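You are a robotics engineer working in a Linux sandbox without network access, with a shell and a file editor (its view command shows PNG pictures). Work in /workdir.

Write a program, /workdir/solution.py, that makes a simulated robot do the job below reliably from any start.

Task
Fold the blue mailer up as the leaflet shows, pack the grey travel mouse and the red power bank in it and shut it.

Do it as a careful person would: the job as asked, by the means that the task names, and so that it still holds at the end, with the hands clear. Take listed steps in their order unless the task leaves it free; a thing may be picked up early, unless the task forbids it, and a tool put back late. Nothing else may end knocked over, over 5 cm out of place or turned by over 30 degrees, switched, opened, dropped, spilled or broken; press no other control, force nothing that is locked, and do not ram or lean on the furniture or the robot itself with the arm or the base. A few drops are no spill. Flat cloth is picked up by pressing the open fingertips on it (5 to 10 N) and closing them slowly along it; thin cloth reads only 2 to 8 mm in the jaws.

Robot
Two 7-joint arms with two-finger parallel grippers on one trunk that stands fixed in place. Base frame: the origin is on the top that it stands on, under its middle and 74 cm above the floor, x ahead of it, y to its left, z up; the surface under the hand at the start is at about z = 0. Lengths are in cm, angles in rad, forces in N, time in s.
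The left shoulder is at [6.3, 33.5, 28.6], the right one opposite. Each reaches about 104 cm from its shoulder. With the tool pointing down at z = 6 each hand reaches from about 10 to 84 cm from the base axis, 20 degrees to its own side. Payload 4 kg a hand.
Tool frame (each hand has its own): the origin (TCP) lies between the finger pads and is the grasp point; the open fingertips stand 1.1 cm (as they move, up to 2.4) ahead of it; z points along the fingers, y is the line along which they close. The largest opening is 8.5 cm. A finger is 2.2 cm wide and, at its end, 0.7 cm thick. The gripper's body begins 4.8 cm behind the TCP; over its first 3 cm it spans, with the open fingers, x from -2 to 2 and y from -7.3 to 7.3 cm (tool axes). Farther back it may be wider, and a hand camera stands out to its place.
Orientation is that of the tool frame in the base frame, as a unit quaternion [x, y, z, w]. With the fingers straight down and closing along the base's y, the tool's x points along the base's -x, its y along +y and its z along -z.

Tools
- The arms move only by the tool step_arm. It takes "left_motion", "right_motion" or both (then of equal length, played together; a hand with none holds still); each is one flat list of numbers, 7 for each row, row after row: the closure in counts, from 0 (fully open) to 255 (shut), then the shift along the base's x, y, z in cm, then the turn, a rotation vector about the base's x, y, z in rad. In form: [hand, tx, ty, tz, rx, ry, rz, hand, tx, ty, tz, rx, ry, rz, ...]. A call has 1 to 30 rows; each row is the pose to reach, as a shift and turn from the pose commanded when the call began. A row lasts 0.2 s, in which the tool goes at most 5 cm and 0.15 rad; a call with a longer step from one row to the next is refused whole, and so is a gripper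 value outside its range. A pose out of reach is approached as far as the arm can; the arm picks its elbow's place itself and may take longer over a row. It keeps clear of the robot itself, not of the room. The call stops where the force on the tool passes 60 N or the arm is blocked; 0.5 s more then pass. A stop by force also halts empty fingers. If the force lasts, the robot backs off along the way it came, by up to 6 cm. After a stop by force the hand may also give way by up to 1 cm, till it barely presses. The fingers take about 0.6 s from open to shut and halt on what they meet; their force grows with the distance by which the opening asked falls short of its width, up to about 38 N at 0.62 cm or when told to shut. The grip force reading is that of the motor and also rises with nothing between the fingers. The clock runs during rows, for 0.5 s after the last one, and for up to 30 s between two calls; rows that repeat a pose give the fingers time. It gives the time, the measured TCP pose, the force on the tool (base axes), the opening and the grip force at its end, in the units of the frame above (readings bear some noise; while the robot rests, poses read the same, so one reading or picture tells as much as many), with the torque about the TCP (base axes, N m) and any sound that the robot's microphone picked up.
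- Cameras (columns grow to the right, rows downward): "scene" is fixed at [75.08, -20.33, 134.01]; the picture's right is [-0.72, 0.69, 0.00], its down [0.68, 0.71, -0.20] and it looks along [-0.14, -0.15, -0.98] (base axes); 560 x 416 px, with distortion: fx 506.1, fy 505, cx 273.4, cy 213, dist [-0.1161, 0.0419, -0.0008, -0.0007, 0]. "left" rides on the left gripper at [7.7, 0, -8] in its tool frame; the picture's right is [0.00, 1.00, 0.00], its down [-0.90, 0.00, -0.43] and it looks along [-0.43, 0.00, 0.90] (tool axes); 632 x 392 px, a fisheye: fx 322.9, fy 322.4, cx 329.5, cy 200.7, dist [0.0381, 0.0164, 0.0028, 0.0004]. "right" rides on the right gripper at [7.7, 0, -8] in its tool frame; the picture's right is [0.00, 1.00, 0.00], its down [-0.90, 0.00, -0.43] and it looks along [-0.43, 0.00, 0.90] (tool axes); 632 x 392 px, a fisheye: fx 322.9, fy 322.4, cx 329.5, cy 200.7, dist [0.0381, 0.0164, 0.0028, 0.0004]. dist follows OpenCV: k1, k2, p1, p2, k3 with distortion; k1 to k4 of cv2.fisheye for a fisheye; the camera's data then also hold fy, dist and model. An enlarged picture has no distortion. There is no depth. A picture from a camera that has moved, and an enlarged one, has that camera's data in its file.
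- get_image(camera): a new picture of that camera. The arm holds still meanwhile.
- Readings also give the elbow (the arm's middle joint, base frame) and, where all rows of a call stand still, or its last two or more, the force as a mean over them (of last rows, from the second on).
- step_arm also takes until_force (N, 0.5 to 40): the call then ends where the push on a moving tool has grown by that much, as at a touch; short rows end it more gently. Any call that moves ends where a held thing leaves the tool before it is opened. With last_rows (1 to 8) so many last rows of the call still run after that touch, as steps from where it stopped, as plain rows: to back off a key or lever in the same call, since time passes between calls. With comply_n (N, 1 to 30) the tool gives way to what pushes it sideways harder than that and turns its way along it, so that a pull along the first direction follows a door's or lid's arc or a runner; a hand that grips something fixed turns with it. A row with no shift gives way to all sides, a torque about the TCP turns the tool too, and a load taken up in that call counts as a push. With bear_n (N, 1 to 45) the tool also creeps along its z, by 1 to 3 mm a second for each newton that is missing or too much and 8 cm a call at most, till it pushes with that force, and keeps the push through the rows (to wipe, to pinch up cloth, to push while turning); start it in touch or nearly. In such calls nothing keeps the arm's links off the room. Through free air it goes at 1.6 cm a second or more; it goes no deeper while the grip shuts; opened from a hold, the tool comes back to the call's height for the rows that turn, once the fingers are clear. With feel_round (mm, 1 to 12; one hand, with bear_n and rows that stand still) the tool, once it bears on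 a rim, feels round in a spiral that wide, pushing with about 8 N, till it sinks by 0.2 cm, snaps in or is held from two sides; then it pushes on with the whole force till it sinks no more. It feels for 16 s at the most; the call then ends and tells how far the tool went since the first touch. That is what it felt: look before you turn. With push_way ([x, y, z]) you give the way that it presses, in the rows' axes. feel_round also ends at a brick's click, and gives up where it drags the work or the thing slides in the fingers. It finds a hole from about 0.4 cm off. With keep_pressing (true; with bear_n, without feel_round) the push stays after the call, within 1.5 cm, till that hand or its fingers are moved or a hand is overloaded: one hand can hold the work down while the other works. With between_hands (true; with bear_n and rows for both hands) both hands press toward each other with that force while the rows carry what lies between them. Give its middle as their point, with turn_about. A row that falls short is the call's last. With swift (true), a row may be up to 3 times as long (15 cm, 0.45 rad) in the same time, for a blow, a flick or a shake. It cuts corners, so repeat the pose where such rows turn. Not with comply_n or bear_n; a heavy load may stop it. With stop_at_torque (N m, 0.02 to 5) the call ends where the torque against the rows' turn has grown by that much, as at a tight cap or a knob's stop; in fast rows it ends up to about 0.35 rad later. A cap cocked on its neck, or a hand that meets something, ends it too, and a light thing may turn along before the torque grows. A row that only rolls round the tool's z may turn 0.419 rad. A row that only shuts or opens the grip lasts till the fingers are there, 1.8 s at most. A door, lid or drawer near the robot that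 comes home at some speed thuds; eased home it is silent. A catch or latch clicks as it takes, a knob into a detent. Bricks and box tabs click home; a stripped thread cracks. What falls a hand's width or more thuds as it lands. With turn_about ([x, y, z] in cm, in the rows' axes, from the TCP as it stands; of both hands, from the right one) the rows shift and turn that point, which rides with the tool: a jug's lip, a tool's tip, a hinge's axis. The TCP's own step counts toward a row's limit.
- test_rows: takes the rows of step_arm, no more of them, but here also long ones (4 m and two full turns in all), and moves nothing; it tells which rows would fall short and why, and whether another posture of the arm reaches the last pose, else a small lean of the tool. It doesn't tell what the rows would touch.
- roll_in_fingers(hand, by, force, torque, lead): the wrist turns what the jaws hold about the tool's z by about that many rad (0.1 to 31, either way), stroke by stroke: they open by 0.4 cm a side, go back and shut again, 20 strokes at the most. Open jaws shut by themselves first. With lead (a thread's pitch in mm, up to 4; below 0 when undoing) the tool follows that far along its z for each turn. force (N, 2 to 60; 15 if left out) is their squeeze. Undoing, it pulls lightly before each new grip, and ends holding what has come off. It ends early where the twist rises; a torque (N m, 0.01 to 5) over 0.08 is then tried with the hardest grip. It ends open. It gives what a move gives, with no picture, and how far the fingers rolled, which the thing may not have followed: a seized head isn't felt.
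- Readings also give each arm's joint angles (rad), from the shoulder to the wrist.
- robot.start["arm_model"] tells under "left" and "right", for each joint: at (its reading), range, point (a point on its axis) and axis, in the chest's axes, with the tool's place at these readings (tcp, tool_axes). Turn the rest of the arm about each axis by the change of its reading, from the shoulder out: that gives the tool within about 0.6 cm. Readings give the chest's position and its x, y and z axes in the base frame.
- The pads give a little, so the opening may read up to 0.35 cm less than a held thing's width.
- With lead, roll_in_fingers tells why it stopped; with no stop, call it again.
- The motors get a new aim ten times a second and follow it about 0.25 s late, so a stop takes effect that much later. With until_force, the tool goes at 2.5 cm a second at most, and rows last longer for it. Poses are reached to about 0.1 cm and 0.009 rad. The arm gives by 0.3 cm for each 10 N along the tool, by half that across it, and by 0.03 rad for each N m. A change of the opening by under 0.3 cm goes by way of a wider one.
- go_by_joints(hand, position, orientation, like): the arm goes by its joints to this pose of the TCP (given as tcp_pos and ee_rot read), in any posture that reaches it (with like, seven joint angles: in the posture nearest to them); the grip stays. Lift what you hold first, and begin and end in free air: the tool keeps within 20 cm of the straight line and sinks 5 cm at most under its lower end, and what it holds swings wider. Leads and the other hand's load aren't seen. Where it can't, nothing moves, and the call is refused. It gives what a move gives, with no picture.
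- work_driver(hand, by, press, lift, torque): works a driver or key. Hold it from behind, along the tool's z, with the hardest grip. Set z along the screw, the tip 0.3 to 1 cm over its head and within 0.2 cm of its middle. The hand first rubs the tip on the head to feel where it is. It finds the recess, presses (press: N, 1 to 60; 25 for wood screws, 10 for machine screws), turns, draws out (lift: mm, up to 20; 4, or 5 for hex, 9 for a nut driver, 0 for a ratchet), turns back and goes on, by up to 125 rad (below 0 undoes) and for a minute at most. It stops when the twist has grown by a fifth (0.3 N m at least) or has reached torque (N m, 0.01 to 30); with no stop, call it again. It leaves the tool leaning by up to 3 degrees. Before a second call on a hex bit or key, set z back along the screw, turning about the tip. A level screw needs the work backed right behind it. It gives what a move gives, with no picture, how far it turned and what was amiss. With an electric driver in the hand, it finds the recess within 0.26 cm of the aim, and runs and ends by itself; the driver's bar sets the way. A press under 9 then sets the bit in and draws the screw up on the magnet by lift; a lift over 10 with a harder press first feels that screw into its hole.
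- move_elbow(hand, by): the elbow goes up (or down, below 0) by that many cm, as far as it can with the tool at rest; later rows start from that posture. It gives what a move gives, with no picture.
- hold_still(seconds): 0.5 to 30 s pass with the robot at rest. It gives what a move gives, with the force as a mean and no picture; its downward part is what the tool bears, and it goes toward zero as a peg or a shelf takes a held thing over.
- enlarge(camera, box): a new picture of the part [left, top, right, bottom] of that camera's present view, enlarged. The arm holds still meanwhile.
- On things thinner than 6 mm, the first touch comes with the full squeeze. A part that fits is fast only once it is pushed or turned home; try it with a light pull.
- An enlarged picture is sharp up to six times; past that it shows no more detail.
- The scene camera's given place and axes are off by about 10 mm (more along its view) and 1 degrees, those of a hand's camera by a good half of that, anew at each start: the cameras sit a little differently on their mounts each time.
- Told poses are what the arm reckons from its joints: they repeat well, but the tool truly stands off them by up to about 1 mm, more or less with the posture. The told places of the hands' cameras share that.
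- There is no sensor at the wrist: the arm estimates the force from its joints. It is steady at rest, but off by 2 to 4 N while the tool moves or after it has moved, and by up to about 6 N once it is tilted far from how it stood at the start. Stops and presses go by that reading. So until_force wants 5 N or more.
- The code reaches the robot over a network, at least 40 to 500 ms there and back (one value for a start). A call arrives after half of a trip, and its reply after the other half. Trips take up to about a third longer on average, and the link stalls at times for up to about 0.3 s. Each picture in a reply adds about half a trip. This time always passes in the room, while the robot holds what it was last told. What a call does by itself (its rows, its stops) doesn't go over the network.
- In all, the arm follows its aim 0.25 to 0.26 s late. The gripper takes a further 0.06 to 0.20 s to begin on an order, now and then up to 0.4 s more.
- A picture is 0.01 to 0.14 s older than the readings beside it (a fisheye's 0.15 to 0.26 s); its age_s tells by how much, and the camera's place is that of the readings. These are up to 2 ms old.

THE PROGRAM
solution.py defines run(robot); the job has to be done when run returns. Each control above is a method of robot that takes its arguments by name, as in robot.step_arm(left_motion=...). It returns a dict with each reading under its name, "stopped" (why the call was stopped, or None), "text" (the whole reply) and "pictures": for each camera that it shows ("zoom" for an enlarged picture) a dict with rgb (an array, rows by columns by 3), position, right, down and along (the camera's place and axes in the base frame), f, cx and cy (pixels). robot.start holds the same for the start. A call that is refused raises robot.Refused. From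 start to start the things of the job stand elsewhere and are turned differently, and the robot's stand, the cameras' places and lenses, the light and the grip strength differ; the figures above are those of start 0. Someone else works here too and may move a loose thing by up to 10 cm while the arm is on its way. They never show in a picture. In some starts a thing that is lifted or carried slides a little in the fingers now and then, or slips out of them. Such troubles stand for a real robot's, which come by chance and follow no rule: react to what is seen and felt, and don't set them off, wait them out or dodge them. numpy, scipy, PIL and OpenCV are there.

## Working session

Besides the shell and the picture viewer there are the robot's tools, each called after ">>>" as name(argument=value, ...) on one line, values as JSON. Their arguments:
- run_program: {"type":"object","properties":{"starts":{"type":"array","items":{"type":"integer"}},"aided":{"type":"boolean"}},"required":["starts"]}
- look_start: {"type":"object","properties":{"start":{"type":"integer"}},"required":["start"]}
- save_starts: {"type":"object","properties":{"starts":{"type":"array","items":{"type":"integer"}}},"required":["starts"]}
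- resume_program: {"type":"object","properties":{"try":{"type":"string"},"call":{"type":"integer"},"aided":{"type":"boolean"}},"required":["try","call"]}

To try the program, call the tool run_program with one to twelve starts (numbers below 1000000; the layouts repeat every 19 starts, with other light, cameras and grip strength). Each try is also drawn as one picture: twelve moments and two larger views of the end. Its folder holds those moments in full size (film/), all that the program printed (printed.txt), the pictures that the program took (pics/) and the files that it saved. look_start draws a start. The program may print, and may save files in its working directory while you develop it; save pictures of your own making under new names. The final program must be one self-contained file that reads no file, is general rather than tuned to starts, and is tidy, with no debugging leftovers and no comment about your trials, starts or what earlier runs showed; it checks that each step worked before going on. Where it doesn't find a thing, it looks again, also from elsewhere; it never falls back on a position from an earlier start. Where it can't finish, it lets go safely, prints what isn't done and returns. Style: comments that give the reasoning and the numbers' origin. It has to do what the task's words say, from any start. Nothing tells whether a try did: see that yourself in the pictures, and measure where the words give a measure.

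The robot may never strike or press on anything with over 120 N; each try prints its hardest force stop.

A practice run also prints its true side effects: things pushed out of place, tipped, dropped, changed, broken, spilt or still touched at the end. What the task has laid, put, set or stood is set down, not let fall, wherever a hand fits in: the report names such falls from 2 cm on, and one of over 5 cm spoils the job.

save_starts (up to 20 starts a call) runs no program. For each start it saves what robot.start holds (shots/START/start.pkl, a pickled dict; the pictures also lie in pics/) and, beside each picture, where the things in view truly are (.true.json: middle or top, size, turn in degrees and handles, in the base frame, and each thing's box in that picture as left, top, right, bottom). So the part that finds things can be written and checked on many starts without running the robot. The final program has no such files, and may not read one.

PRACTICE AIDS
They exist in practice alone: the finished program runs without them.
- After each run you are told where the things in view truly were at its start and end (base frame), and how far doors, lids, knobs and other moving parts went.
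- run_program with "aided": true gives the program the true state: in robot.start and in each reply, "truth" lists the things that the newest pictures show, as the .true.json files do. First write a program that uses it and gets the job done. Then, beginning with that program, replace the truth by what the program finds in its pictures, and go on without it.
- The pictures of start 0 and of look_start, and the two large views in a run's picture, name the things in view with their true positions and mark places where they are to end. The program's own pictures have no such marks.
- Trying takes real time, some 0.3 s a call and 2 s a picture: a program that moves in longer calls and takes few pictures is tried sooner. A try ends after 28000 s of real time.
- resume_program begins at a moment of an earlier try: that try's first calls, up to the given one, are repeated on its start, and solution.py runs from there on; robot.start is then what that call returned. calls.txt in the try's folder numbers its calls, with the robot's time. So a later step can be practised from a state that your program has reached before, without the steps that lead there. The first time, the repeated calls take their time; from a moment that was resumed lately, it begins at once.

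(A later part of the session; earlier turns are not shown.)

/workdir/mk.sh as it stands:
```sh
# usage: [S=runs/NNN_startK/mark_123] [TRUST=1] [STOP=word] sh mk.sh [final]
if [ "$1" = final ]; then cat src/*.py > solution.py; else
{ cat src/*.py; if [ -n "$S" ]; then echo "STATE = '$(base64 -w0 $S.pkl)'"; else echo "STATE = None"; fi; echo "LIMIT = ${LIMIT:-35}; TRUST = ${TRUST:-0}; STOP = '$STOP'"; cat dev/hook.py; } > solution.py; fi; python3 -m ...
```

>>> resume_program(try="064_start78", call=42, aided=true)

```text
start 78: the program ran to its end; ended at 107 s after 9 calls; force stops 0; side effects: none; picture: runs/066_start78/film.png
truly, at the start (base frame, cm): blue mailer middle [58.8, -30.5, 0.2], turned 165.0 degrees; grey travel mouse middle [57.6, -68.4, 1.1], turned -164.0 degrees; blue mailer inside top [58.7, -30.9, 0.3], turned 165.0 degrees; red power bank middle [29.9, -32.5, 0.9], turned 162.0 degrees; leaflet middle [31.4, -67.6, 13.3], turned 138.0 degrees; blue mailer tuck flap middle [51.9, -56.1, 0.2], turned to -0.0 degrees (shut 90.0, open 0.0); blue mailer right lid wing middle [43.5, -45.1, 0.2], turned to 0.0 degrees (shut 90.0, open 0.0); blue mailer lid middle [54.1, -47.9, 0.2], turned to -0.0 degrees (shut 90.0, open 0.0); blue mailer right front ear middle [49.4, -18.8, 0.2], turned to -0.0 degrees (shut 90.0, open 0.0); dishcloth middle [15.9, 5.5, 1.6], its own corners [[14.9, -0.6, 0.2], [6.7, 1.9, 0.1], [20.9, 16.9, 0.1], [30.6, 0.1, 0.1]], 33% lying open; blue mailer right inner wall middle [39.5, -25.4, 0.2], turned to 0.0 degrees (shut 90.0, open 0.0); blue mailer right wall top middle [42.9, -26.2, 0.2], turned to 0.0 degrees (shut 90.0, open 0.0); blue mailer left lid wing middle [64.8, -50.8, 0.2],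 turned to 0.0 degrees (shut 90.0, open 0.0); blue mailer right outer wall middle [46.2, -27.2, 0.2], turned to -0.0 degrees (shut 90.0, open 0.0); blue mailer back wall middle [56.4, -39.3, 0.2], turned to -0.0 degrees (shut 90.0, open 0.0); blue mailer right back ear middle [44.8, -36.0, 0.2], turned to 0.0 degrees (shut 90.0, open 0.0)
truly, at the end (base frame, cm): blue mailer middle [48.2, -17.2, 0.2], turned 130.0 degrees; grey travel mouse middle [57.6, -68.4, 1.1], turned -164.0 degrees; blue mailer inside top [47.9, -17.4, 0.3], turned 130.0 degrees; red power bank middle [34.8, -28.3, 0.9], turned 160.0 degrees; blue mailer left lid wing middle [47.1, -32.6, 11.2], turned to 0.0 degrees (shut 90.0, open 0.0); blue mailer right lid wing middle [32.9, -15.7, 11.2], turned to 0.0 degrees (shut 90.0, open 0.0); blue mailer right front ear middle [45.9, -3.3, 2.9], turned to -4.4 degrees (shut 90.0, open 0.0); blue mailer right wall top middle [37.6, -4.5, 0.2], turned to 1.2 degrees (shut 90.0, open 0.0); blue mailer right inner wall middle [35.4, -1.9, 0.3], turned to 1.2 degrees (shut 90.0, open 0.0); blue mailer right outer wall middle [39.9, -7.2, 0.2], turned to -0.0 degrees (shut 90.0, open 0.0); blue mailer right back ear middle [34.9, -12.5, 2.9], turned to -1.3 degrees (shut 90.0, open 0.0); blue mailer left back ear middle [50.5, -31.1, 2.9], turned to -1.3 degrees (shut 90.0, open 0.0); blue mailer left inner wall middle [61.0, -32.4, 0.2], turned to -0.0 degrees (shut 90.0, open 0.0); blue mailer left wall top middle [58.8, -29.8, 0.2], turned to 0.0 degrees (shut 90.0, open 0.0); blue mailer lid middle [40.0, -24.1, 11.2], turned to 0.5 degrees (shut 90.0, open 0.0); blue mailer front wall middle [53.5, -12.7, 3.1], turned to 70.9 degrees (shut 90.0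, open 0.0)
truly, parts that move: blue mailer tuck flap turns from 90 (shut) to 0 (open) degrees: -0 at the start, -0 to 1.7 on the way, 1.7 at the end; blue mailer right lid wing turns from 90 (shut) to 0 (open) degrees: 0 at the start, 0 to 0 on the way, 0 at the end; blue mailer lid turns from 90 (shut) to 0 (open) degrees: -0 at the start, -0.1 to 9.7 on the way, 0.5 at the end; blue mailer right front ear turns from 90 (shut) to 0 (open) degrees: -0 at the start, -17.6 to 0.1 on the way, -4.4 at the end; blue mailer right inner wall turns from 90 (shut) to 0 (open) degrees: 0 at the start, 0 to 1.4 on the way, 1.2 at the end; blue mailer right wall top turns from 90 (shut) to 0 (open) degrees: 0 at the start, 0 to 4 on the way, 1.2 at the end; blue mailer left lid wing turns from 90 (shut) to 0 (open) degrees: 0 at the start, 0 to 0 on the way, 0 at the end; blue mailer right outer wall turns from 90 (shut) to 0 (open) degrees: -0 at the start, -0.1 to 5.5 on the way, -0 at the end
```

```bash
cd /workdir; cp cand_066.py solution.py; cat $(ls -dt runs/*/ | head -1)log.txt | cut -c1-200
```

```text
start: stopped in row 7 (left hand): the held thing left the tool; the commanded pose is now the measured one
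left at the stop 14.54,1.43,1.32 2.4,-0.4,5.0
  43 move:35 bw=28 l=7 rfe=-4 row=5 rwt=4 fw=71 lfe=-5 M0.8,-0.7,1.8 y+7 t8 |L 14.5,1.4,1.1 F5,-0,22 g6.1 s0 r5
  44 run:17 bw=94 row=-0 M0.7,-0.6,0.2 y+7 t0 |R -4.4,2.2,19.5 F-0,1,-2 g0.0 s-2 r9
  45 run:21 bw=107 l=1 M0.7,-0.6,0.2 y+7 t0 |R -4.0,4.3,5.0 F-0,1,-0 g0.0 s3 r42
  46 run:22 bw=125 rbe=-5 M0.7,-0.7,0.2 y+7 t0 |R -3.9,2.8,4.3 F1,3,1 g0.0 s3 r43
  47 overbend:9 bw=134 rbe=-9 M0.7,-0.7,0.2 y+7 t0 |R -3.9,2.2,3.8 F1,2,1 g0.0 s3 r44
  48 overbend:9 bw=136 M0.7,-0.7,0.2 y+7 t0 |R -3.9,2.1,3.7 F1,3,3 g0.0 s3 r44
  49 run:24 bw=66 rbe=-1 M0.7,-0.7,0.2 y+7 t0 |R -21.9,9.1,14.0 F-1,0,-2 g0.0 s7 r19
    >> stopped in row 3 (left hand): the held thing left the tool; the commanded pose is now the measured one
  51 run:26  M0.8,-0.7,0.2 y+7 t0 |L 17.1,-0.0,13.9 F-0,-0,0 g6.0 s4 r11
```

```bash
cd /workdir; sh mk.sh final; cmp solution.py cand_066.py && md5sum solution.py; grep -c "practice\|truth" solution.py
```

```text
54ff902dddecfe7f91bf836e0cef9428  solution.py
0
```

>>> run_program(starts=[96,97,98,99,103,104,105,107,108,2019,2020,500003])

```text
start 96: the program ran to its end; ended at 725 s after 318 calls; force stops 0; side effects: none; picture: runs/067_start96/film.png
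truly, at the start (base frame, cm): blue mailer middle [61.6, -39.1, 0.2], turned 133.0 degrees; grey travel mouse middle [60.0, -67.9, 1.1], turned 103.0 degrees; blue mailer inside top [61.3, -39.4, 0.3], turned 133.0 degrees; red power bank middle [23.4, -36.1, 0.9], turned 177.0 degrees; leaflet middle [24.2, -62.3, 13.3], turned 137.0 degrees; blue mailer tuck flap middle [42.2, -57.1, 0.2], turned to -0.0 degrees (shut 90.0, open 0.0); blue mailer lid middle [48.4, -51.3, 0.2], turned to -0.0 degrees (shut 90.0, open 0.0); blue mailer left lid wing middle [55.9, -59.5, 0.2], turned to 0.0 degrees (shut 90.0, open 0.0); blue mailer right lid wing middle [40.9, -43.3, 0.2], turned to 0.0 degrees (shut 90.0, open 0.0); blue mailer back wall middle [54.9, -45.3, 0.2], turned to -0.0 degrees (shut 90.0, open 0.0); blue mailer left back ear middle [63.3, -54.1, 0.2], turned to 0.0 degrees (shut 90.0, open 0.0); blue mailer right front ear middle [59.9, -24.2, 0.2], turned to -0.0 degrees (shut 90.0, open 0.0); blue mailer right inner wall middle [48.0, -24.5, 0.2], turned to 0.0 degrees (shut 90.0, open 0.0); blue mailer right back ear middle [46.8, -36.3, 0.2], turned to 0.0 degrees (shut 90.0, open 0.0); blue mailer right wall top middle [50.4, -27.0, 0.2], turned to 0.0 degrees (shut 90.0, open 0.0); blue mailer right outer wall middle [52.7, -29.6, 0.2], turned to -0.0 degrees (shut 90.0, open 0.0)
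truly, at the end (base frame, cm): blue mailer middle [48.5, -22.1, 0.2], turned 92.0 degrees; blue mailer right wall top middle [48.3, -12.6, 6.5], turned to 83.5 degrees (shut 90.0, open 0.0); blue mailer left wall top middle [48.8, -31.7, 6.5], turned to 85.6 degrees (shut 90.0, open 0.0); blue mailer right outer wall middle [48.2, -12.3, 3.3], turned to 89.6 degrees (shut 90.0, open 0.0); blue mailer right lid wing middle [48.2, -13.6, 3.9], turned to 92.7 degrees (shut 90.0, open 0.0); blue mailer left outer wall middle [48.8, -32.0, 3.3], turned to 89.6 degrees (shut 90.0, open 0.0); blue mailer right inner wall middle [48.3, -13.0, 3.4], turned to 95.8 degrees (shut 90.0, open 0.0); blue mailer left lid wing middle [48.7, -30.7, 3.9], turned to 92.7 degrees (shut 90.0, open 0.0); blue mailer left inner wall middle [48.8, -31.3, 3.4], turned to 93.7 degrees (shut 90.0, open 0.0); blue mailer lid middle [48.5, -22.1, 6.2], turned to 91.1 degrees (shut 90.0, open 0.0); blue mailer front wall middle [54.5, -22.0, 3.3], turned to 89.1 degrees (shut 90.0, open 0.0); blue mailer tuck flap middle [54.2, -22.0, 3.2], turned to 88.5 degrees (shut 90.0, open 0.0); blue mailer back wall middle [42.7, -22.3, 3.3], turned to 91.2 degrees (shut 90.0, open 0.0); leaflet middle [24.2, -62.3, 13.3], turned 137.0 degrees; red plug middle [78.8, -62.1, 0.6], turned 135.0 degrees; dishcloth middle [15.9, 5.5, 1.6], its own corners [[14.9, -0.6, 0.2], [6.7, 1.9, 0.1], [20.9, 16.9, 0.1], [30.6, 0.1, 0.1]], 33% lying open
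truly, parts that move: blue mailer tuck flap turns from 90 (shut) to 0 (open) degrees: -0 at the start, -0 to 108.2 on the way, 88.5 at the end; blue mailer lid turns from 90 (shut) to 0 (open) degrees: -0 at the start, -2.7 to 91.1 on the way, 91.1 at the end; blue mailer left lid wing turns from 90 (shut) to 0 (open) degrees: 0 at the start, 0 to 172 on the way, 92.7 at the end; blue mailer right lid wing turns from 90 (shut) to 0 (open) degrees: 0 at the start, 0 to 172 on the way, 92.7 at the end; blue mailer back wall turns from 90 (shut) to 0 (open) degrees: -0 at the start, -0.3 to 144.6 on the way, 91.2 at the end; blue mailer left back ear turns from 90 (shut) to 0 (open) degrees: 0 at the start, -16.2 to 163.5 on the way, 89.5 at the end; blue mailer right front ear turns from 90 (shut) to 0 (open) degrees: -0 at the start, -16.9 to 165.4 on the way, 89.5 at the end; blue mailer right inner wall turns from 90 (shut) to 0 (open) degrees: 0 at the start, -0.5 to 109.1 on the way, 95.8 at the end
The mailer is folded, packed and shut.

start 97: the program ran to its end; ended at 713 s after 294 calls; force stops 0; side effects: none; picture: runs/067_start97/film.png
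truly, at the start (base frame, cm): blue mailer middle [58.8, -30.5, 0.2], turned 165.0 degrees; grey travel mouse middle [57.6, -68.4, 1.1], turned -164.0 degrees; blue mailer inside top [58.7, -30.9, 0.3], turned 165.0 degrees; red power bank middle [29.9, -32.5, 0.9], turned 162.0 degrees; leaflet middle [31.4, -67.6, 13.3], turned 138.0 degrees; blue mailer right lid wing middle [43.5, -45.1, 0.2], turned to 0.0 degrees (shut 90.0, open 0.0); blue mailer right front ear middle [49.4, -18.8, 0.2], turned to -0.0 degrees (shut 90.0, open 0.0); blue mailer tuck flap middle [51.9, -56.1, 0.2], turned to -0.0 degrees (shut 90.0, open 0.0); blue mailer right back ear middle [44.8, -36.0, 0.2], turned to 0.0 degrees (shut 90.0, open 0.0); blue mailer lid middle [54.1, -47.9, 0.2], turned to -0.0 degrees (shut 90.0, open 0.0); blue mailer right inner wall middle [39.5, -25.4, 0.2], turned to 0.0 degrees (shut 90.0, open 0.0); blue mailer right wall top middle [42.9, -26.2, 0.2], turned to 0.0 degrees (shut 90.0, open 0.0); blue mailer right outer wall middle [46.2, -27.2, 0.2], turned to -0.0 degrees (shut 90.0, open 0.0); blue mailer front wall middle [61.1, -21.8, 0.2], turned to 0.0 degrees (shut 90.0, open 0.0); blue mailer back wall middle [56.4, -39.3, 0.2], turned to -0.0 degrees (shut 90.0, open 0.0); blue mailer left lid wing middle [64.8, -50.8, 0.2], turned to 0.0 degrees (shut 90.0, open 0.0)
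truly, at the end (base frame, cm): blue mailer middle [46.1, -22.6, 0.2], turned 97.0 degrees; blue mailer left wall top middle [47.4, -32.0, 6.5], turned to 86.5 degrees (shut 90.0, open 0.0); blue mailer right wall top middle [44.9, -13.1, 6.5], turned to 83.5 degrees (shut 90.0, open 0.0); blue mailer left outer wall middle [47.4, -32.4, 3.3], turned to 89.6 degrees (shut 90.0, open 0.0); blue mailer right outer wall middle [44.9, -12.8, 3.3], turned to 89.6 degrees (shut 90.0, open 0.0); blue mailer left lid wing middle [47.2, -31.1, 3.9], turned to 93.7 degrees (shut 90.0, open 0.0); blue mailer left front ear middle [50.6, -31.6, 3.2], turned to 89.5 degrees (shut 90.0, open 0.0); blue mailer right lid wing middle [45.0, -14.1, 3.9], turned to 94.0 degrees (shut 90.0, open 0.0); blue mailer left inner wall middle [47.3, -31.6, 3.4], turned to 92.8 degrees (shut 90.0, open 0.0); blue mailer right inner wall middle [45.0, -13.5, 3.4], turned to 95.8 degrees (shut 90.0, open 0.0); blue mailer lid middle [46.1, -22.6, 6.2], turned to 91.1 degrees (shut 90.0, open 0.0); blue mailer front wall middle [52.0, -21.8, 3.3], turned to 89.1 degrees (shut 90.0, open 0.0); blue mailer tuck flap middle [51.7, -21.9, 3.2], turned to 88.5 degrees (shut 90.0, open 0.0); blue mailer back wall middle [40.4, -23.3, 3.3], turned to 91.2 degrees (shut 90.0, open 0.0); leaflet middle [31.4, -67.6, 13.3], turned 138.0 degrees; dishcloth middle [15.9, 5.5, 1.6], its own corners [[14.9, -0.6, 0.2], [6.7, 1.9, 0.1], [20.9, 16.9, 0.1], [30.6, 0.1, 0.1]], 33% lying open
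truly, parts that move: blue mailer right lid wing turns from 90 (shut) to 0 (open) degrees: 0 at the start, 0 to 172 on the way, 94 at the end; blue mailer right front ear turns from 90 (shut) to 0 (open) degrees: -0 at the start, -18.9 to 164.8 on the way, 89.5 at the end; blue mailer tuck flap turns from 90 (shut) to 0 (open) degrees: -0 at the start, -0 to 108.8 on the way, 88.5 at the end; blue mailer right back ear turns from 90 (shut) to 0 (open) degrees: 0 at the start, -14.8 to 167.8 on the way, 89.5 at the end; blue mailer lid turns from 90 (shut) to 0 (open) degrees: -0 at the start, -2.1 to 91.1 on the way, 91.1 at the end; blue mailer right inner wall turns from 90 (shut) to 0 (open) degrees: 0 at the start, 0 to 109.8 on the way, 95.8 at the end; blue mailer right wall top turns from 90 (shut) to 0 (open) degrees: 0 at the start, 0 to 98.9 on the way, 83.5 at the end; blue mailer right outer wall turns from 90 (shut) to 0 (open) degrees: -0 at the start, -0.1 to 92.5 on the way, 89.6 at the end
Trouble while packing the red power bank: out of reach, approached as far as the arm can: row 1 (row 1: joint 5, 7 at its end (1 is at the shoulder).
The mailer is folded, packed and shut.

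start 98: the program ran to its end; ended at 586 s after 286 calls; force stops 0; side effects: none; picture: runs/067_start98/film.png
truly, at the start (base frame, cm): blue mailer middle [62.4, -38.0, 0.2], turned 124.0 degrees; grey travel mouse middle [63.3, -66.0, 1.1], turned 105.0 degrees; blue mailer inside top [62.1, -38.2, 0.3], turned 124.0 degrees; red power bank middle [29.3, -35.2, 0.9], turned 8.0 degrees; blue mailer left lid wing middle [53.5, -57.2, 0.2], turned to 0.0 degrees (shut 90.0, open 0.0); blue mailer tuck flap middle [40.4, -52.7, 0.2], turned to -0.0 degrees (shut 90.0, open 0.0); blue mailer lid middle [47.5, -47.9, 0.2], turned to -0.0 degrees (shut 90.0, open 0.0); blue mailer left back ear middle [61.7, -53.0, 0.2], turned to 0.0 degrees (shut 90.0, open 0.0); leaflet middle [24.4, -63.9, 13.3], turned 135.0 degrees; blue mailer back wall middle [54.9, -43.0, 0.2], turned to -0.0 degrees (shut 90.0, open 0.0); blue mailer right lid wing middle [41.3, -38.8, 0.2], turned to 0.0 degrees (shut 90.0, open 0.0); blue mailer left outer wall middle [69.6, -48.8, 0.2], turned to -0.0 degrees (shut 90.0, open 0.0); blue mailer left wall top middle [71.6, -51.7, 0.2], turned to 0.0 degrees (shut 90.0, open 0.0); blue mailer left inner wall middle [73.5, -54.6, 0.2], turned to 0.0 degrees (shut 90.0, open 0.0); blue mailer right back ear middle [48.3, -32.9, 0.2], turned to 0.0 degrees (shut 90.0, open 0.0); red plug middle [78.8, -62.1, 0.6], turned 135.0 degrees
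truly, at the end (base frame, cm): blue mailer middle [45.9, -22.7, 0.2], turned 99.0 degrees; blue mailer right wall top middle [44.4, -13.3, 6.5], turned to 82.7 degrees (shut 90.0, open 0.0); blue mailer left wall top middle [47.4, -32.1, 6.5], turned to 84.3 degrees (shut 90.0, open 0.0); blue mailer right outer wall middle [44.3, -13.0, 3.3], turned to 89.6 degrees (shut 90.0, open 0.0); blue mailer left outer wall middle [47.4, -32.4, 3.3], turned to 89.6 degrees (shut 90.0, open 0.0); blue mailer right front ear middle [47.8, -12.7, 3.4], turned to 89.5 degrees (shut 90.0, open 0.0); blue mailer left front ear middle [50.8, -31.5, 3.4], turned to 89.5 degrees (shut 90.0, open 0.0); blue mailer right lid wing middle [44.5, -14.2, 3.9], turned to 92.9 degrees (shut 90.0, open 0.0); blue mailer left lid wing middle [47.2, -31.2, 3.9], turned to 91.5 degrees (shut 90.0, open 0.0); blue mailer right inner wall middle [44.4, -13.7, 3.4], turned to 96.6 degrees (shut 90.0, open 0.0); blue mailer left inner wall middle [47.3, -31.7, 3.4], turned to 95.0 degrees (shut 90.0, open 0.0); blue mailer lid middle [45.8, -22.7, 6.2], turned to 91.1 degrees (shut 90.0, open 0.0); blue mailer front wall middle [51.9, -21.7, 3.3], turned to 85.8 degrees (shut 90.0, open 0.0); blue mailer tuck flap middle [51.4, -21.8, 3.2], turned to 88.4 degrees (shut 90.0, open 0.0); blue mailer back wall middle [40.1, -23.6, 3.3], turned to 91.2 degrees (shut 90.0, open 0.0); leaflet middle [24.4, -63.9, 13.3], turned 135.0 degrees
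truly, parts that move: blue mailer left lid wing turns from 90 (shut) to 0 (open) degrees: 0 at the start, 0 to 172 on the way, 91.5 at the end; blue mailer tuck flap turns from 90 (shut) to 0 (open) degrees: -0 at the start, -0 to 109.6 on the way, 88.4 at the end; blue mailer lid turns from 90 (shut) to 0 (open) degrees: -0 at the start, -0.7 to 91.1 on the way, 91.1 at the end; blue mailer left back ear turns from 90 (shut) to 0 (open) degrees: 0 at the start, -14.2 to 165.3 on the way, 89.5 at the end; blue mailer back wall turns from 90 (shut) to 0 (open) degrees: -0 at the start, -0.3 to 143.9 on the way, 91.2 at the end; blue mailer right lid wing turns from 90 (shut) to 0 (open) degrees: 0 at the start, 0 to 172 on the way, 92.9 at the end; blue mailer left outer wall turns from 90 (shut) to 0 (open) degrees: -0 at the start, -0 to 90.4 on the way, 89.6 at the end; blue mailer left wall top turns from 90 (shut) to 0 (open) degrees: 0 at the start, 0 to 98.7 on the way, 84.3 at the end
Trouble while packing the red power bank: stopped in row 11 (right hand): the held thing left the tool.
The mailer is folded, packed and shut.

start 99: the program ran to its end; ended at 572 s after 271 calls; force stops 0; side effects: none; picture: runs/067_start99/film.png
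truly, at the start (base frame, cm): blue mailer middle [60.9, -38.0, 0.2], turned 125.0 degrees; grey travel mouse middle [59.8, -64.7, 1.1], turned 98.0 degrees; blue mailer inside top [60.5, -38.2, 0.3], turned 125.0 degrees; red power bank middle [33.5, -30.1, 0.9], turned -106.0 degrees; leaflet middle [30.3, -68.0, 13.3], turned 132.0 degrees; blue mailer right inner wall middle [49.5, -21.6, 0.2], turned to 0.0 degrees (shut 90.0, open 0.0); blue mailer tuck flap middle [39.2, -53.1, 0.2], turned to -0.0 degrees (shut 90.0, open 0.0); blue mailer left lid wing middle [52.4, -57.3, 0.2], turned to 0.0 degrees (shut 90.0, open 0.0); blue mailer right wall top middle [51.4, -24.5, 0.2], turned to 0.0 degrees (shut 90.0, open 0.0); blue mailer lid middle [46.1, -48.2, 0.2], turned to -0.0 degrees (shut 90.0, open 0.0); blue mailer right outer wall middle [53.4, -27.3, 0.2], turned to -0.0 degrees (shut 90.0, open 0.0); blue mailer right front ear middle [61.2, -22.9, 0.2], turned to -0.0 degrees (shut 90.0, open 0.0); blue mailer left back ear middle [60.5, -53.0, 0.2], turned to 0.0 degrees (shut 90.0, open 0.0); blue mailer right back ear middle [46.6, -33.1, 0.2], turned to 0.0 degrees (shut 90.0, open 0.0); blue mailer back wall middle [53.4, -43.2, 0.2], turned to -0.0 degrees (shut 90.0, open 0.0); blue mailer right lid wing middle [39.8, -39.2, 0.2], turned to 0.0 degrees (shut 90.0, open 0.0)
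truly, at the end (base frame, cm): blue mailer middle [46.7, -22.8, 0.2], turned 96.0 degrees; blue mailer right wall top middle [45.8, -13.3, 6.5], turned to 82.0 degrees (shut 90.0, open 0.0); blue mailer left wall top middle [47.6, -32.3, 6.5], turned to 87.0 degrees (shut 90.0, open 0.0); blue mailer right outer wall middle [45.7, -13.0, 3.3], turned to 89.6 degrees (shut 90.0, open 0.0); blue mailer right front ear middle [49.2, -13.0, 3.3], turned to 89.5 degrees (shut 90.0, open 0.0); blue mailer right lid wing middle [45.8, -14.2, 3.9], turned to 92.2 degrees (shut 90.0, open 0.0); blue mailer right inner wall middle [45.8, -13.7, 3.4], turned to 97.2 degrees (shut 90.0, open 0.0); blue mailer left outer wall middle [47.7, -32.6, 3.3], turned to 89.6 degrees (shut 90.0, open 0.0); blue mailer left lid wing middle [47.5, -31.5, 3.9], turned to 89.1 degrees (shut 90.0, open 0.0); blue mailer left inner wall middle [47.6, -31.9, 3.4], turned to 92.4 degrees (shut 90.0, open 0.0); blue mailer lid middle [46.7, -22.8, 6.2], turned to 91.1 degrees (shut 90.0, open 0.0); blue mailer front wall middle [52.7, -22.2, 3.3], turned to 86.7 degrees (shut 90.0, open 0.0); blue mailer tuck flap middle [52.3, -22.2, 3.2], turned to 88.4 degrees (shut 90.0, open 0.0); blue mailer back wall middle [40.9, -23.4, 3.3], turned to 91.2 degrees (shut 90.0, open 0.0); leaflet middle [30.3, -68.0, 13.3], turned 132.0 degrees; dishcloth middle [15.9, 5.5, 1.6], its own corners [[14.9, -0.7, 0.2], [6.7, 1.9, 0.1], [20.9, 16.9, 0.1], [30.6, 0.1, 0.1]], 33% lying open
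truly, parts that move: blue mailer right inner wall turns from 90 (shut) to 0 (open) degrees: 0 at the start, 0 to 106.8 on the way, 97.2 at the end; blue mailer tuck flap turns from 90 (shut) to 0 (open) degrees: -0 at the start, -0 to 108.3 on the way, 88.4 at the end; blue mailer left lid wing turns from 90 (shut) to 0 (open) degrees: 0 at the start, 0 to 172 on the way, 89.1 at the end; blue mailer right wall top turns from 90 (shut) to 0 (open) degrees: 0 at the start, 0 to 99.2 on the way, 82 at the end; blue mailer lid turns from 90 (shut) to 0 (open) degrees: -0 at the start, -1 to 91.1 on the way, 91.1 at the end; blue mailer right outer wall turns from 90 (shut) to 0 (open) degrees: -0 at the start, -0.1 to 91.1 on the way, 89.6 at the end; blue mailer right front ear turns from 90 (shut) to 0 (open) degrees: -0 at the start, -31.6 to 164.6 on the way, 89.5 at the end; blue mailer left back ear turns from 90 (shut) to 0 (open) degrees: 0 at the start, -11.5 to 163.7 on the way, 89.5 at the end
The mailer is folded, packed and shut.

start 103: the program ran to its end; ended at 568 s after 267 calls; force stops 0; side effects: none; picture: runs/067_start103/film.png
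truly, at the start (base frame, cm): blue mailer middle [61.8, -37.2, 0.2], turned 116.0 degrees; grey travel mouse middle [58.8, -66.5, 1.1], turned 12.0 degrees; blue mailer inside top [61.4, -37.4, 0.3], turned 116.0 degrees; red power bank middle [24.3, -39.2, 0.9], turned 67.0 degrees; leaflet middle [24.1, -62.1, 13.3], turned 134.0 degrees; blue mailer left lid wing middle [50.5, -55.1, 0.2], turned to 0.0 degrees (shut 90.0, open 0.0); blue mailer tuck flap middle [38.0, -48.9, 0.2], turned to -0.0 degrees (shut 90.0, open 0.0); blue mailer lid middle [45.7, -45.1, 0.2], turned to -0.0 degrees (shut 90.0, open 0.0); blue mailer left back ear middle [59.1, -52.0, 0.2], turned to 0.0 degrees (shut 90.0, open 0.0); blue mailer back wall middle [53.7, -41.2, 0.2], turned to -0.0 degrees (shut 90.0, open 0.0); blue mailer right inner wall middle [53.0, -19.4, 0.2], turned to 0.0 degrees (shut 90.0, open 0.0); blue mailer right lid wing middle [40.8, -35.3, 0.2], turned to 0.0 degrees (shut 90.0, open 0.0); blue mailer right wall top middle [54.5, -22.4, 0.2], turned to 0.0 degrees (shut 90.0, open 0.0); blue mailer left outer wall middle [67.5, -48.9, 0.2], turned to -0.0 degrees (shut 90.0, open 0.0); blue mailer left wall top middle [69.1, -52.0, 0.2], turned to 0.0 degrees (shut 90.0, open 0.0); blue mailer left inner wall middle [70.6, -55.1, 0.2], turned to 0.0 degrees (shut 90.0, open 0.0)
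truly, at the end (base frame, cm): blue mailer middle [45.7, -23.3, 0.2], turned 95.0 degrees; blue mailer right wall top middle [44.8, -13.8, 6.5], turned to 82.3 degrees (shut 90.0, open 0.0); blue mailer left wall top middle [46.5, -32.7, 6.5], turned to 87.6 degrees (shut 90.0, open 0.0); blue mailer right outer wall middle [44.8, -13.4, 3.3], turned to 89.6 degrees (shut 90.0, open 0.0); blue mailer right front ear middle [48.2, -13.5, 3.3], turned to 89.5 degrees (shut 90.0, open 0.0); blue mailer right lid wing middle [44.8, -14.6, 3.9], turned to 91.2 degrees (shut 90.0, open 0.0); blue mailer right inner wall middle [44.8, -14.1, 3.4], turned to 97.0 degrees (shut 90.0, open 0.0); blue mailer left outer wall middle [46.6, -33.1, 3.3], turned to 89.6 degrees (shut 90.0, open 0.0); blue mailer left lid wing middle [46.4, -31.9, 3.9], turned to 91.6 degrees (shut 90.0, open 0.0); blue mailer left inner wall middle [46.5, -32.4, 3.4], turned to 91.8 degrees (shut 90.0, open 0.0); blue mailer lid middle [45.7, -23.3, 6.2], turned to 91.1 degrees (shut 90.0, open 0.0); blue mailer front wall middle [51.7, -22.7, 3.3], turned to 86.9 degrees (shut 90.0, open 0.0); blue mailer tuck flap middle [51.3, -22.7, 3.2], turned to 88.5 degrees (shut 90.0, open 0.0); blue mailer back wall middle [39.9, -23.8, 3.3], turned to 91.2 degrees (shut 90.0, open 0.0); leaflet middle [24.1, -62.1, 13.3], turned 134.0 degrees; dishcloth middle [15.9, 5.5, 1.6], its own corners [[14.9, -0.6, 0.2], [6.7, 1.9, 0.1], [20.9, 16.9, 0.1], [30.6, 0.1, 0.1]], 33% lying open
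truly, parts that move: blue mailer left lid wing turns from 90 (shut) to 0 (open) degrees: 0 at the start, -0.4 to 172 on the way, 91.6 at the end; blue mailer tuck flap turns from 90 (shut) to 0 (open) degrees: -0 at the start, -0 to 109.4 on the way, 88.5 at the end; blue mailer lid turns from 90 (shut) to 0 (open) degrees: -0 at the start, -2.4 to 91.1 on the way, 91.1 at the end; blue mailer left back ear turns from 90 (shut) to 0 (open) degrees: 0 at the start, -15.2 to 164.4 on the way, 89.5 at the end; blue mailer back wall turns from 90 (shut) to 0 (open) degrees: -0 at the start, -0.3 to 144.3 on the way, 91.2 at the end; blue mailer right inner wall turns from 90 (shut) to 0 (open) degrees: 0 at the start, 0 to 102.5 on the way, 97 at the end; blue mailer right lid wing turns from 90 (shut) to 0 (open) degrees: 0 at the start, 0 to 172 on the way, 91.2 at the end; blue mailer right wall top turns from 90 (shut) to 0 (open) degrees: 0 at the start, 0 to 99.3 on the way, 82.3 at the end
The mailer is folded, packed and shut.

start 104: the program ran to its end; ended at 664 s after 266 calls; force stops 0; side effects: none; picture: runs/067_start104/film.png
truly, at the start (base frame, cm): blue mailer middle [58.8, -30.5, 0.2], turned 125.0 degrees; grey travel mouse middle [61.4, -70.9, 1.1], turned -76.0 degrees; blue mailer inside top [58.5, -30.7, 0.3], turned 125.0 degrees; red power bank middle [30.2, -31.2, 0.9], turned 42.0 degrees; blue mailer right inner wall middle [47.3, -14.3, 0.2], turned to 0.0 degrees (shut 90.0, open 0.0); blue mailer right wall top middle [49.3, -17.1, 0.2], turned to 0.0 degrees (shut 90.0, open 0.0); blue mailer lid middle [44.2, -40.9, 0.2], turned to -0.0 degrees (shut 90.0, open 0.0); blue mailer tuck flap middle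 [37.3, -45.9, 0.2], turned to -0.0 degrees (shut 90.0, open 0.0); blue mailer right outer wall middle [51.3, -19.9, 0.2], turned to -0.0 degrees (shut 90.0, open 0.0); blue mailer right back ear middle [44.5, -25.8, 0.2], turned to 0.0 degrees (shut 90.0, open 0.0); blue mailer right lid wing middle [37.8, -32.0, 0.2], turned to 0.0 degrees (shut 90.0, open 0.0); blue mailer left lid wing middle [50.6, -49.9, 0.2], turned to 0.0 degrees (shut 90.0, open 0.0); blue mailer back wall middle [51.4, -35.8, 0.2], turned to -0.0 degrees (shut 90.0, open 0.0); dishcloth middle [15.9, 5.5, 1.6], its own corners [[14.9, -0.6, 0.2], [6.7, 1.9, 0.1], [20.9, 16.9, 0.1], [30.6, 0.1, 0.1]], 33% lying open; leaflet middle [24.4, -63.2, 13.3], turned 134.0 degrees; blue mailer right front ear middle [59.1, -15.5, 0.2], turned to -0.0 degrees (shut 90.0, open 0.0)
truly, at the end (base frame, cm): blue mailer middle [46.8, -23.2, 0.2], turned 95.0 degrees; blue mailer right wall top middle [46.0, -13.7, 6.5], turned to 83.4 degrees (shut 90.0, open 0.0); blue mailer left wall top middle [47.6, -32.6, 6.5], turned to 86.3 degrees (shut 90.0, open 0.0); blue mailer right outer wall middle [46.0, -13.3, 3.3], turned to 89.6 degrees (shut 90.0, open 0.0); blue mailer right lid wing middle [46.0, -14.7, 3.9], turned to 94.4 degrees (shut 90.0, open 0.0); blue mailer right inner wall middle [46.0, -14.0, 3.4], turned to 95.9 degrees (shut 90.0, open 0.0); blue mailer left outer wall middle [47.6, -33.0, 3.3], turned to 89.6 degrees (shut 90.0, open 0.0); blue mailer left lid wing middle [47.5, -31.7, 3.9], turned to 93.8 degrees (shut 90.0, open 0.0); blue mailer left inner wall middle [47.6, -32.3, 3.4], turned to 93.1 degrees (shut 90.0, open 0.0); blue mailer lid middle [46.8, -23.2, 6.2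], turned to 91.1 degrees (shut 90.0, open 0.0); blue mailer front wall middle [52.7, -22.6, 3.3], turned to 89.1 degrees (shut 90.0, open 0.0); blue mailer tuck flap middle [52.4, -22.7, 3.2], turned to 88.5 degrees (shut 90.0, open 0.0); blue mailer back wall middle [41.0, -23.6, 3.3], turned to 91.2 degrees (shut 90.0, open 0.0); leaflet middle [24.4, -63.2, 13.3], turned 134.0 degrees; dishcloth middle [15.9, 5.5, 1.6], its own corners [[14.9, -0.6, 0.2], [6.7, 1.9, 0.1], [20.9, 16.9, 0.1], [30.6, 0.1, 0.1]], 33% lying open; red plug middle [78.8, -62.1, 0.6], turned 135.0 degrees
truly, parts that move: blue mailer right inner wall turns from 90 (shut) to 0 (open) degrees: 0 at the start, 0 to 108.7 on the way, 95.9 at the end; blue mailer right wall top turns from 90 (shut) to 0 (open) degrees: 0 at the start, 0 to 99.4 on the way, 83.4 at the end; blue mailer lid turns from 90 (shut) to 0 (open) degrees: -0 at the start, -1.7 to 91.1 on the way, 91.1 at the end; blue mailer tuck flap turns from 90 (shut) to 0 (open) degrees: -0 at the start, -0 to 109.1 on the way, 88.5 at the end; blue mailer right outer wall turns from 90 (shut) to 0 (open) degrees: -0 at the start, -0.1 to 90.4 on the way, 89.6 at the end; blue mailer right back ear turns from 90 (shut) to 0 (open) degrees: 0 at the start, -15 to 163.5 on the way, 89.5 at the end; blue mailer right lid wing turns from 90 (shut) to 0 (open) degrees: 0 at the start, 0 to 172 on the way, 94.4 at the end; blue mailer left lid wing turns from 90 (shut) to 0 (open) degrees: 0 at the start, 0 to 172 on the way, 93.8 at the end
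The mailer is folded, packed and shut.

start 105: the program ran to its end; ended at 553 s after 268 calls; force stops 0; side effects: none; picture: runs/067_start105/film.png
truly, at the start (base frame, cm): blue mailer middle [57.7, -34.6, 0.2], turned 129.0 degrees; grey travel mouse middle [57.5, -67.2, 1.1], turned 82.0 degrees; blue mailer inside top [57.4, -34.9, 0.3], turned 129.0 degrees; red power bank middle [26.0, -45.2, 0.9], turned -174.0 degrees; leaflet middle [37.0, -72.5, 13.3], turned 135.0 degrees; blue mailer tuck flap middle [37.2, -51.4, 0.2], turned to -0.0 degrees (shut 90.0, open 0.0); blue mailer lid middle [43.8, -46.0, 0.2], turned to -0.0 degrees (shut 90.0, open 0.0); blue mailer left lid wing middle [50.7, -54.6, 0.2], turned to 0.0 degrees (shut 90.0, open 0.0); blue mailer right lid wing middle [36.7, -37.5, 0.2], turned to 0.0 degrees (shut 90.0, open 0.0); blue mailer back wall middle [50.7, -40.4, 0.2], turned to -0.0 degrees (shut 90.0, open 0.0); blue mailer right inner wall middle [45.0, -19.2, 0.2], turned to 0.0 degrees (shut 90.0, open 0.0); blue mailer right wall top middle [47.2, -21.9, 0.2], turned to 0.0 degrees (shut 90.0, open 0.0); blue mailer left back ear middle [58.5, -49.6, 0.2], turned to 0.0 degrees (shut 90.0, open 0.0); blue mailer right front ear middle [56.9, -19.6, 0.2], turned to -0.0 degrees (shut 90.0, open 0.0); blue mailer right outer wall middle [49.4, -24.6, 0.2], turned to -0.0 degrees (shut 90.0, open 0.0); blue mailer right back ear middle [43.1, -30.9, 0.2], turned to 0.0 degrees (shut 90.0, open 0.0)
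truly, at the end (base frame, cm): blue mailer middle [46.8, -22.8, 0.2], turned 97.0 degrees; blue mailer right wall top middle [45.7, -13.4, 6.5], turned to 82.5 degrees (shut 90.0, open 0.0); blue mailer left wall top middle [47.9, -32.3, 6.5], turned to 83.3 degrees (shut 90.0, open 0.0); blue mailer right outer wall middle [45.7, -13.0, 3.3], turned to 89.6 degrees (shut 90.0, open 0.0); blue mailer right lid wing middle [45.8, -14.2, 3.9], turned to 91.4 degrees (shut 90.0, open 0.0); blue mailer left outer wall middle [47.9, -32.6, 3.3], turned to 89.6 degrees (shut 90.0, open 0.0); blue mailer right inner wall middle [45.7, -13.7, 3.4], turned to 96.8 degrees (shut 90.0, open 0.0); blue mailer left lid wing middle [47.7, -31.4, 3.9], turned to 91.6 degrees (shut 90.0, open 0.0); blue mailer left inner wall middle [47.8, -31.9, 3.4], turned to 96.0 degrees (shut 90.0, open 0.0); blue mailer lid middle [46.8, -22.8, 6.2], turned to 91.1 degrees (shut 90.0, open 0.0); blue mailer front wall middle [52.7, -22.1, 3.3], turned to 89.1 degrees (shut 90.0, open 0.0); blue mailer tuck flap middle [52.4, -22.2, 3.2], turned to 88.5 degrees (shut 90.0, open 0.0); blue mailer back wall middle [41.0, -23.5, 3.3], turned to 91.2 degrees (shut 90.0, open 0.0); leaflet middle [37.0, -72.5, 13.3], turned 135.0 degrees; dishcloth middle [15.9, 5.5, 1.6], its own corners [[14.9, -0.6, 0.2], [6.7, 1.9, 0.1], [20.9, 16.9, 0.1], [30.6, 0.1, 0.1]], 33% lying open; red plug middle [78.8, -62.1, 0.6], turned 135.0 degrees
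truly, parts that move: blue mailer tuck flap turns from 90 (shut) to 0 (open) degrees: -0 at the start, -0 to 108.9 on the way, 88.5 at the end; blue mailer lid turns from 90 (shut) to 0 (open) degrees: -0 at the start, -1 to 91.1 on the way, 91.1 at the end; blue mailer left lid wing turns from 90 (shut) to 0 (open) degrees: 0 at the start, 0 to 172 on the way, 91.6 at the end; blue mailer right lid wing turns from 90 (shut) to 0 (open) degrees: 0 at the start, 0 to 172 on the way, 91.4 at the end; blue mailer back wall turns from 90 (shut) to 0 (open) degrees: -0 at the start, -0.3 to 142.4 on the way, 91.2 at the end; blue mailer right inner wall turns from 90 (shut) to 0 (open) degrees: 0 at the start, 0 to 109.5 on the way, 96.8 at the end; blue mailer right wall top turns from 90 (shut) to 0 (open) degrees: 0 at the start, 0 to 99.2 on the way, 82.5 at the end; blue mailer left back ear turns from 90 (shut) to 0 (open) degrees: 0 at the start, -10.3 to 162 on the way, 89.5 at the end
The mailer is folded, packed and shut.

start 107: the program ran to its end; ended at 591 s after 274 calls; force stops 0; side effects: none; picture: runs/067_start107/film.png
truly, at the start (base frame, cm): blue mailer middle [55.2, -37.3, 0.2], turned 103.0 degrees; grey travel mouse middle [64.8, -63.1, 1.1], turned 60.0 degrees; blue mailer inside top [54.8, -37.4, 0.3], turned 103.0 degrees; red power bank middle [30.5, -25.0, 0.9], turned -160.0 degrees; blue mailer left back ear middle [49.3, -51.2, 0.2], turned to 0.0 degrees (shut 90.0, open 0.0); blue mailer left lid wing middle [40.2, -52.2, 0.2], turned to 0.0 degrees (shut 90.0, open 0.0); blue mailer back wall middle [46.4, -39.4, 0.2], turned to -0.0 degrees (shut 90.0, open 0.0); leaflet middle [30.4, -65.5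, 13.3], turned 137.0 degrees; blue mailer left outer wall middle [58.1, -50.0, 0.2], turned to 0.0 degrees (shut 90.0, open 0.0); blue mailer lid middle [37.7, -41.4, 0.2], turned to -0.0 degrees (shut 90.0, open 0.0); blue mailer left wall top middle [58.9, -53.4, 0.2], turned to -0.0 degrees (shut 90.0, open 0.0); blue mailer right inner wall middle [50.7, -17.9, 0.2], turned to 0.0 degrees (shut 90.0, open 0.0); blue mailer left inner wall middle [59.7, -56.7, 0.2], turned to -0.0 degrees (shut 90.0, open 0.0); blue mailer right wall top middle [51.4, -21.3, 0.2], turned to 0.0 degrees (shut 90.0, open 0.0); blue mailer right outer wall middle [52.2, -24.7, 0.2], turned to -0.0 degrees (shut 90.0, open 0.0); blue mailer right front ear middle [61.1, -23.5, 0.2], turned to -0.0 degrees (shut 90.0, open 0.0)
truly, at the end (base frame, cm): blue mailer right wall top middle [46.7, -13.0, 6.5], turned to 82.0 degrees (shut 90.0, open 0.0); blue mailer left wall top middle [47.1, -32.0, 6.5], turned to 83.0 degrees (shut 90.0, open 0.0); blue mailer right outer wall middle [46.7, -12.7, 3.3], turned to 89.6 degrees (shut 90.0, open 0.0); blue mailer right lid wing middle [46.6, -14.0, 3.9], turned to 93.3 degrees (shut 90.0, open 0.0); blue mailer right inner wall middle [46.7, -13.4, 3.4], turned to 97.3 degrees (shut 90.0, open 0.0); blue mailer left outer wall middle [47.1, -32.4, 3.3], turned to 89.6 degrees (shut 90.0, open 0.0); blue mailer left lid wing middle [47.0, -31.1, 3.9], turned to 92.1 degrees (shut 90.0, open 0.0); blue mailer left inner wall middle [47.1, -31.7, 3.4], turned to 96.3 degrees (shut 90.0, open 0.0); blue mailer lid middle [46.9, -22.5, 6.2], turned to 91.1 degrees (shut 90.0, open 0.0); blue mailer front wall middle [52.9, -22.4, 3.3],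 turned to 87.8 degrees (shut 90.0, open 0.0); blue mailer tuck flap middle [52.5, -22.4, 3.2], turned to 88.5 degrees (shut 90.0, open 0.0); blue mailer back wall middle [41.1, -22.7, 3.3], turned to 91.2 degrees (shut 90.0, open 0.0); leaflet middle [30.4, -65.7, 13.3], turned 137.0 degrees; dishcloth middle [15.9, 5.5, 1.6], its own corners [[14.9, -0.7, 0.2], [6.7, 1.9, 0.1], [20.9, 16.9, 0.1], [30.6, 0.1, 0.1]], 33% lying open; red plug middle [78.7, -62.1, 0.6], turned 135.0 degrees
truly, parts that move: blue mailer left back ear turns from 90 (shut) to 0 (open) degrees: 0 at the start, -16.6 to 164.2 on the way, 89.5 at the end; blue mailer left lid wing turns from 90 (shut) to 0 (open) degrees: 0 at the start, 0 to 172 on the way, 92.1 at the end; blue mailer back wall turns from 90 (shut) to 0 (open) degrees: -0 at the start, -0.4 to 144.8 on the way, 91.2 at the end; blue mailer left outer wall turns from 90 (shut) to 0 (open) degrees: 0 at the start, 0 to 90.4 on the way, 89.6 at the end; blue mailer lid turns from 90 (shut) to 0 (open) degrees: -0 at the start, -1.3 to 91.1 on the way, 91.1 at the end; blue mailer left wall top turns from 90 (shut) to 0 (open) degrees: -0 at the start, -0 to 99.3 on the way, 83 at the end; blue mailer right inner wall turns from 90 (shut) to 0 (open) degrees: 0 at the start, 0 to 107.5 on the way, 97.3 at the end; blue mailer left inner wall turns from 90 (shut) to 0 (open) degrees: -0 at the start, -0 to 107.2 on the way, 96.3 at the end
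The mailer is folded, packed and shut.

start 108: the program ran to its end; ended at 616 s after 266 calls; force stops 0; side effects: none; picture: runs/067_start108/film.png
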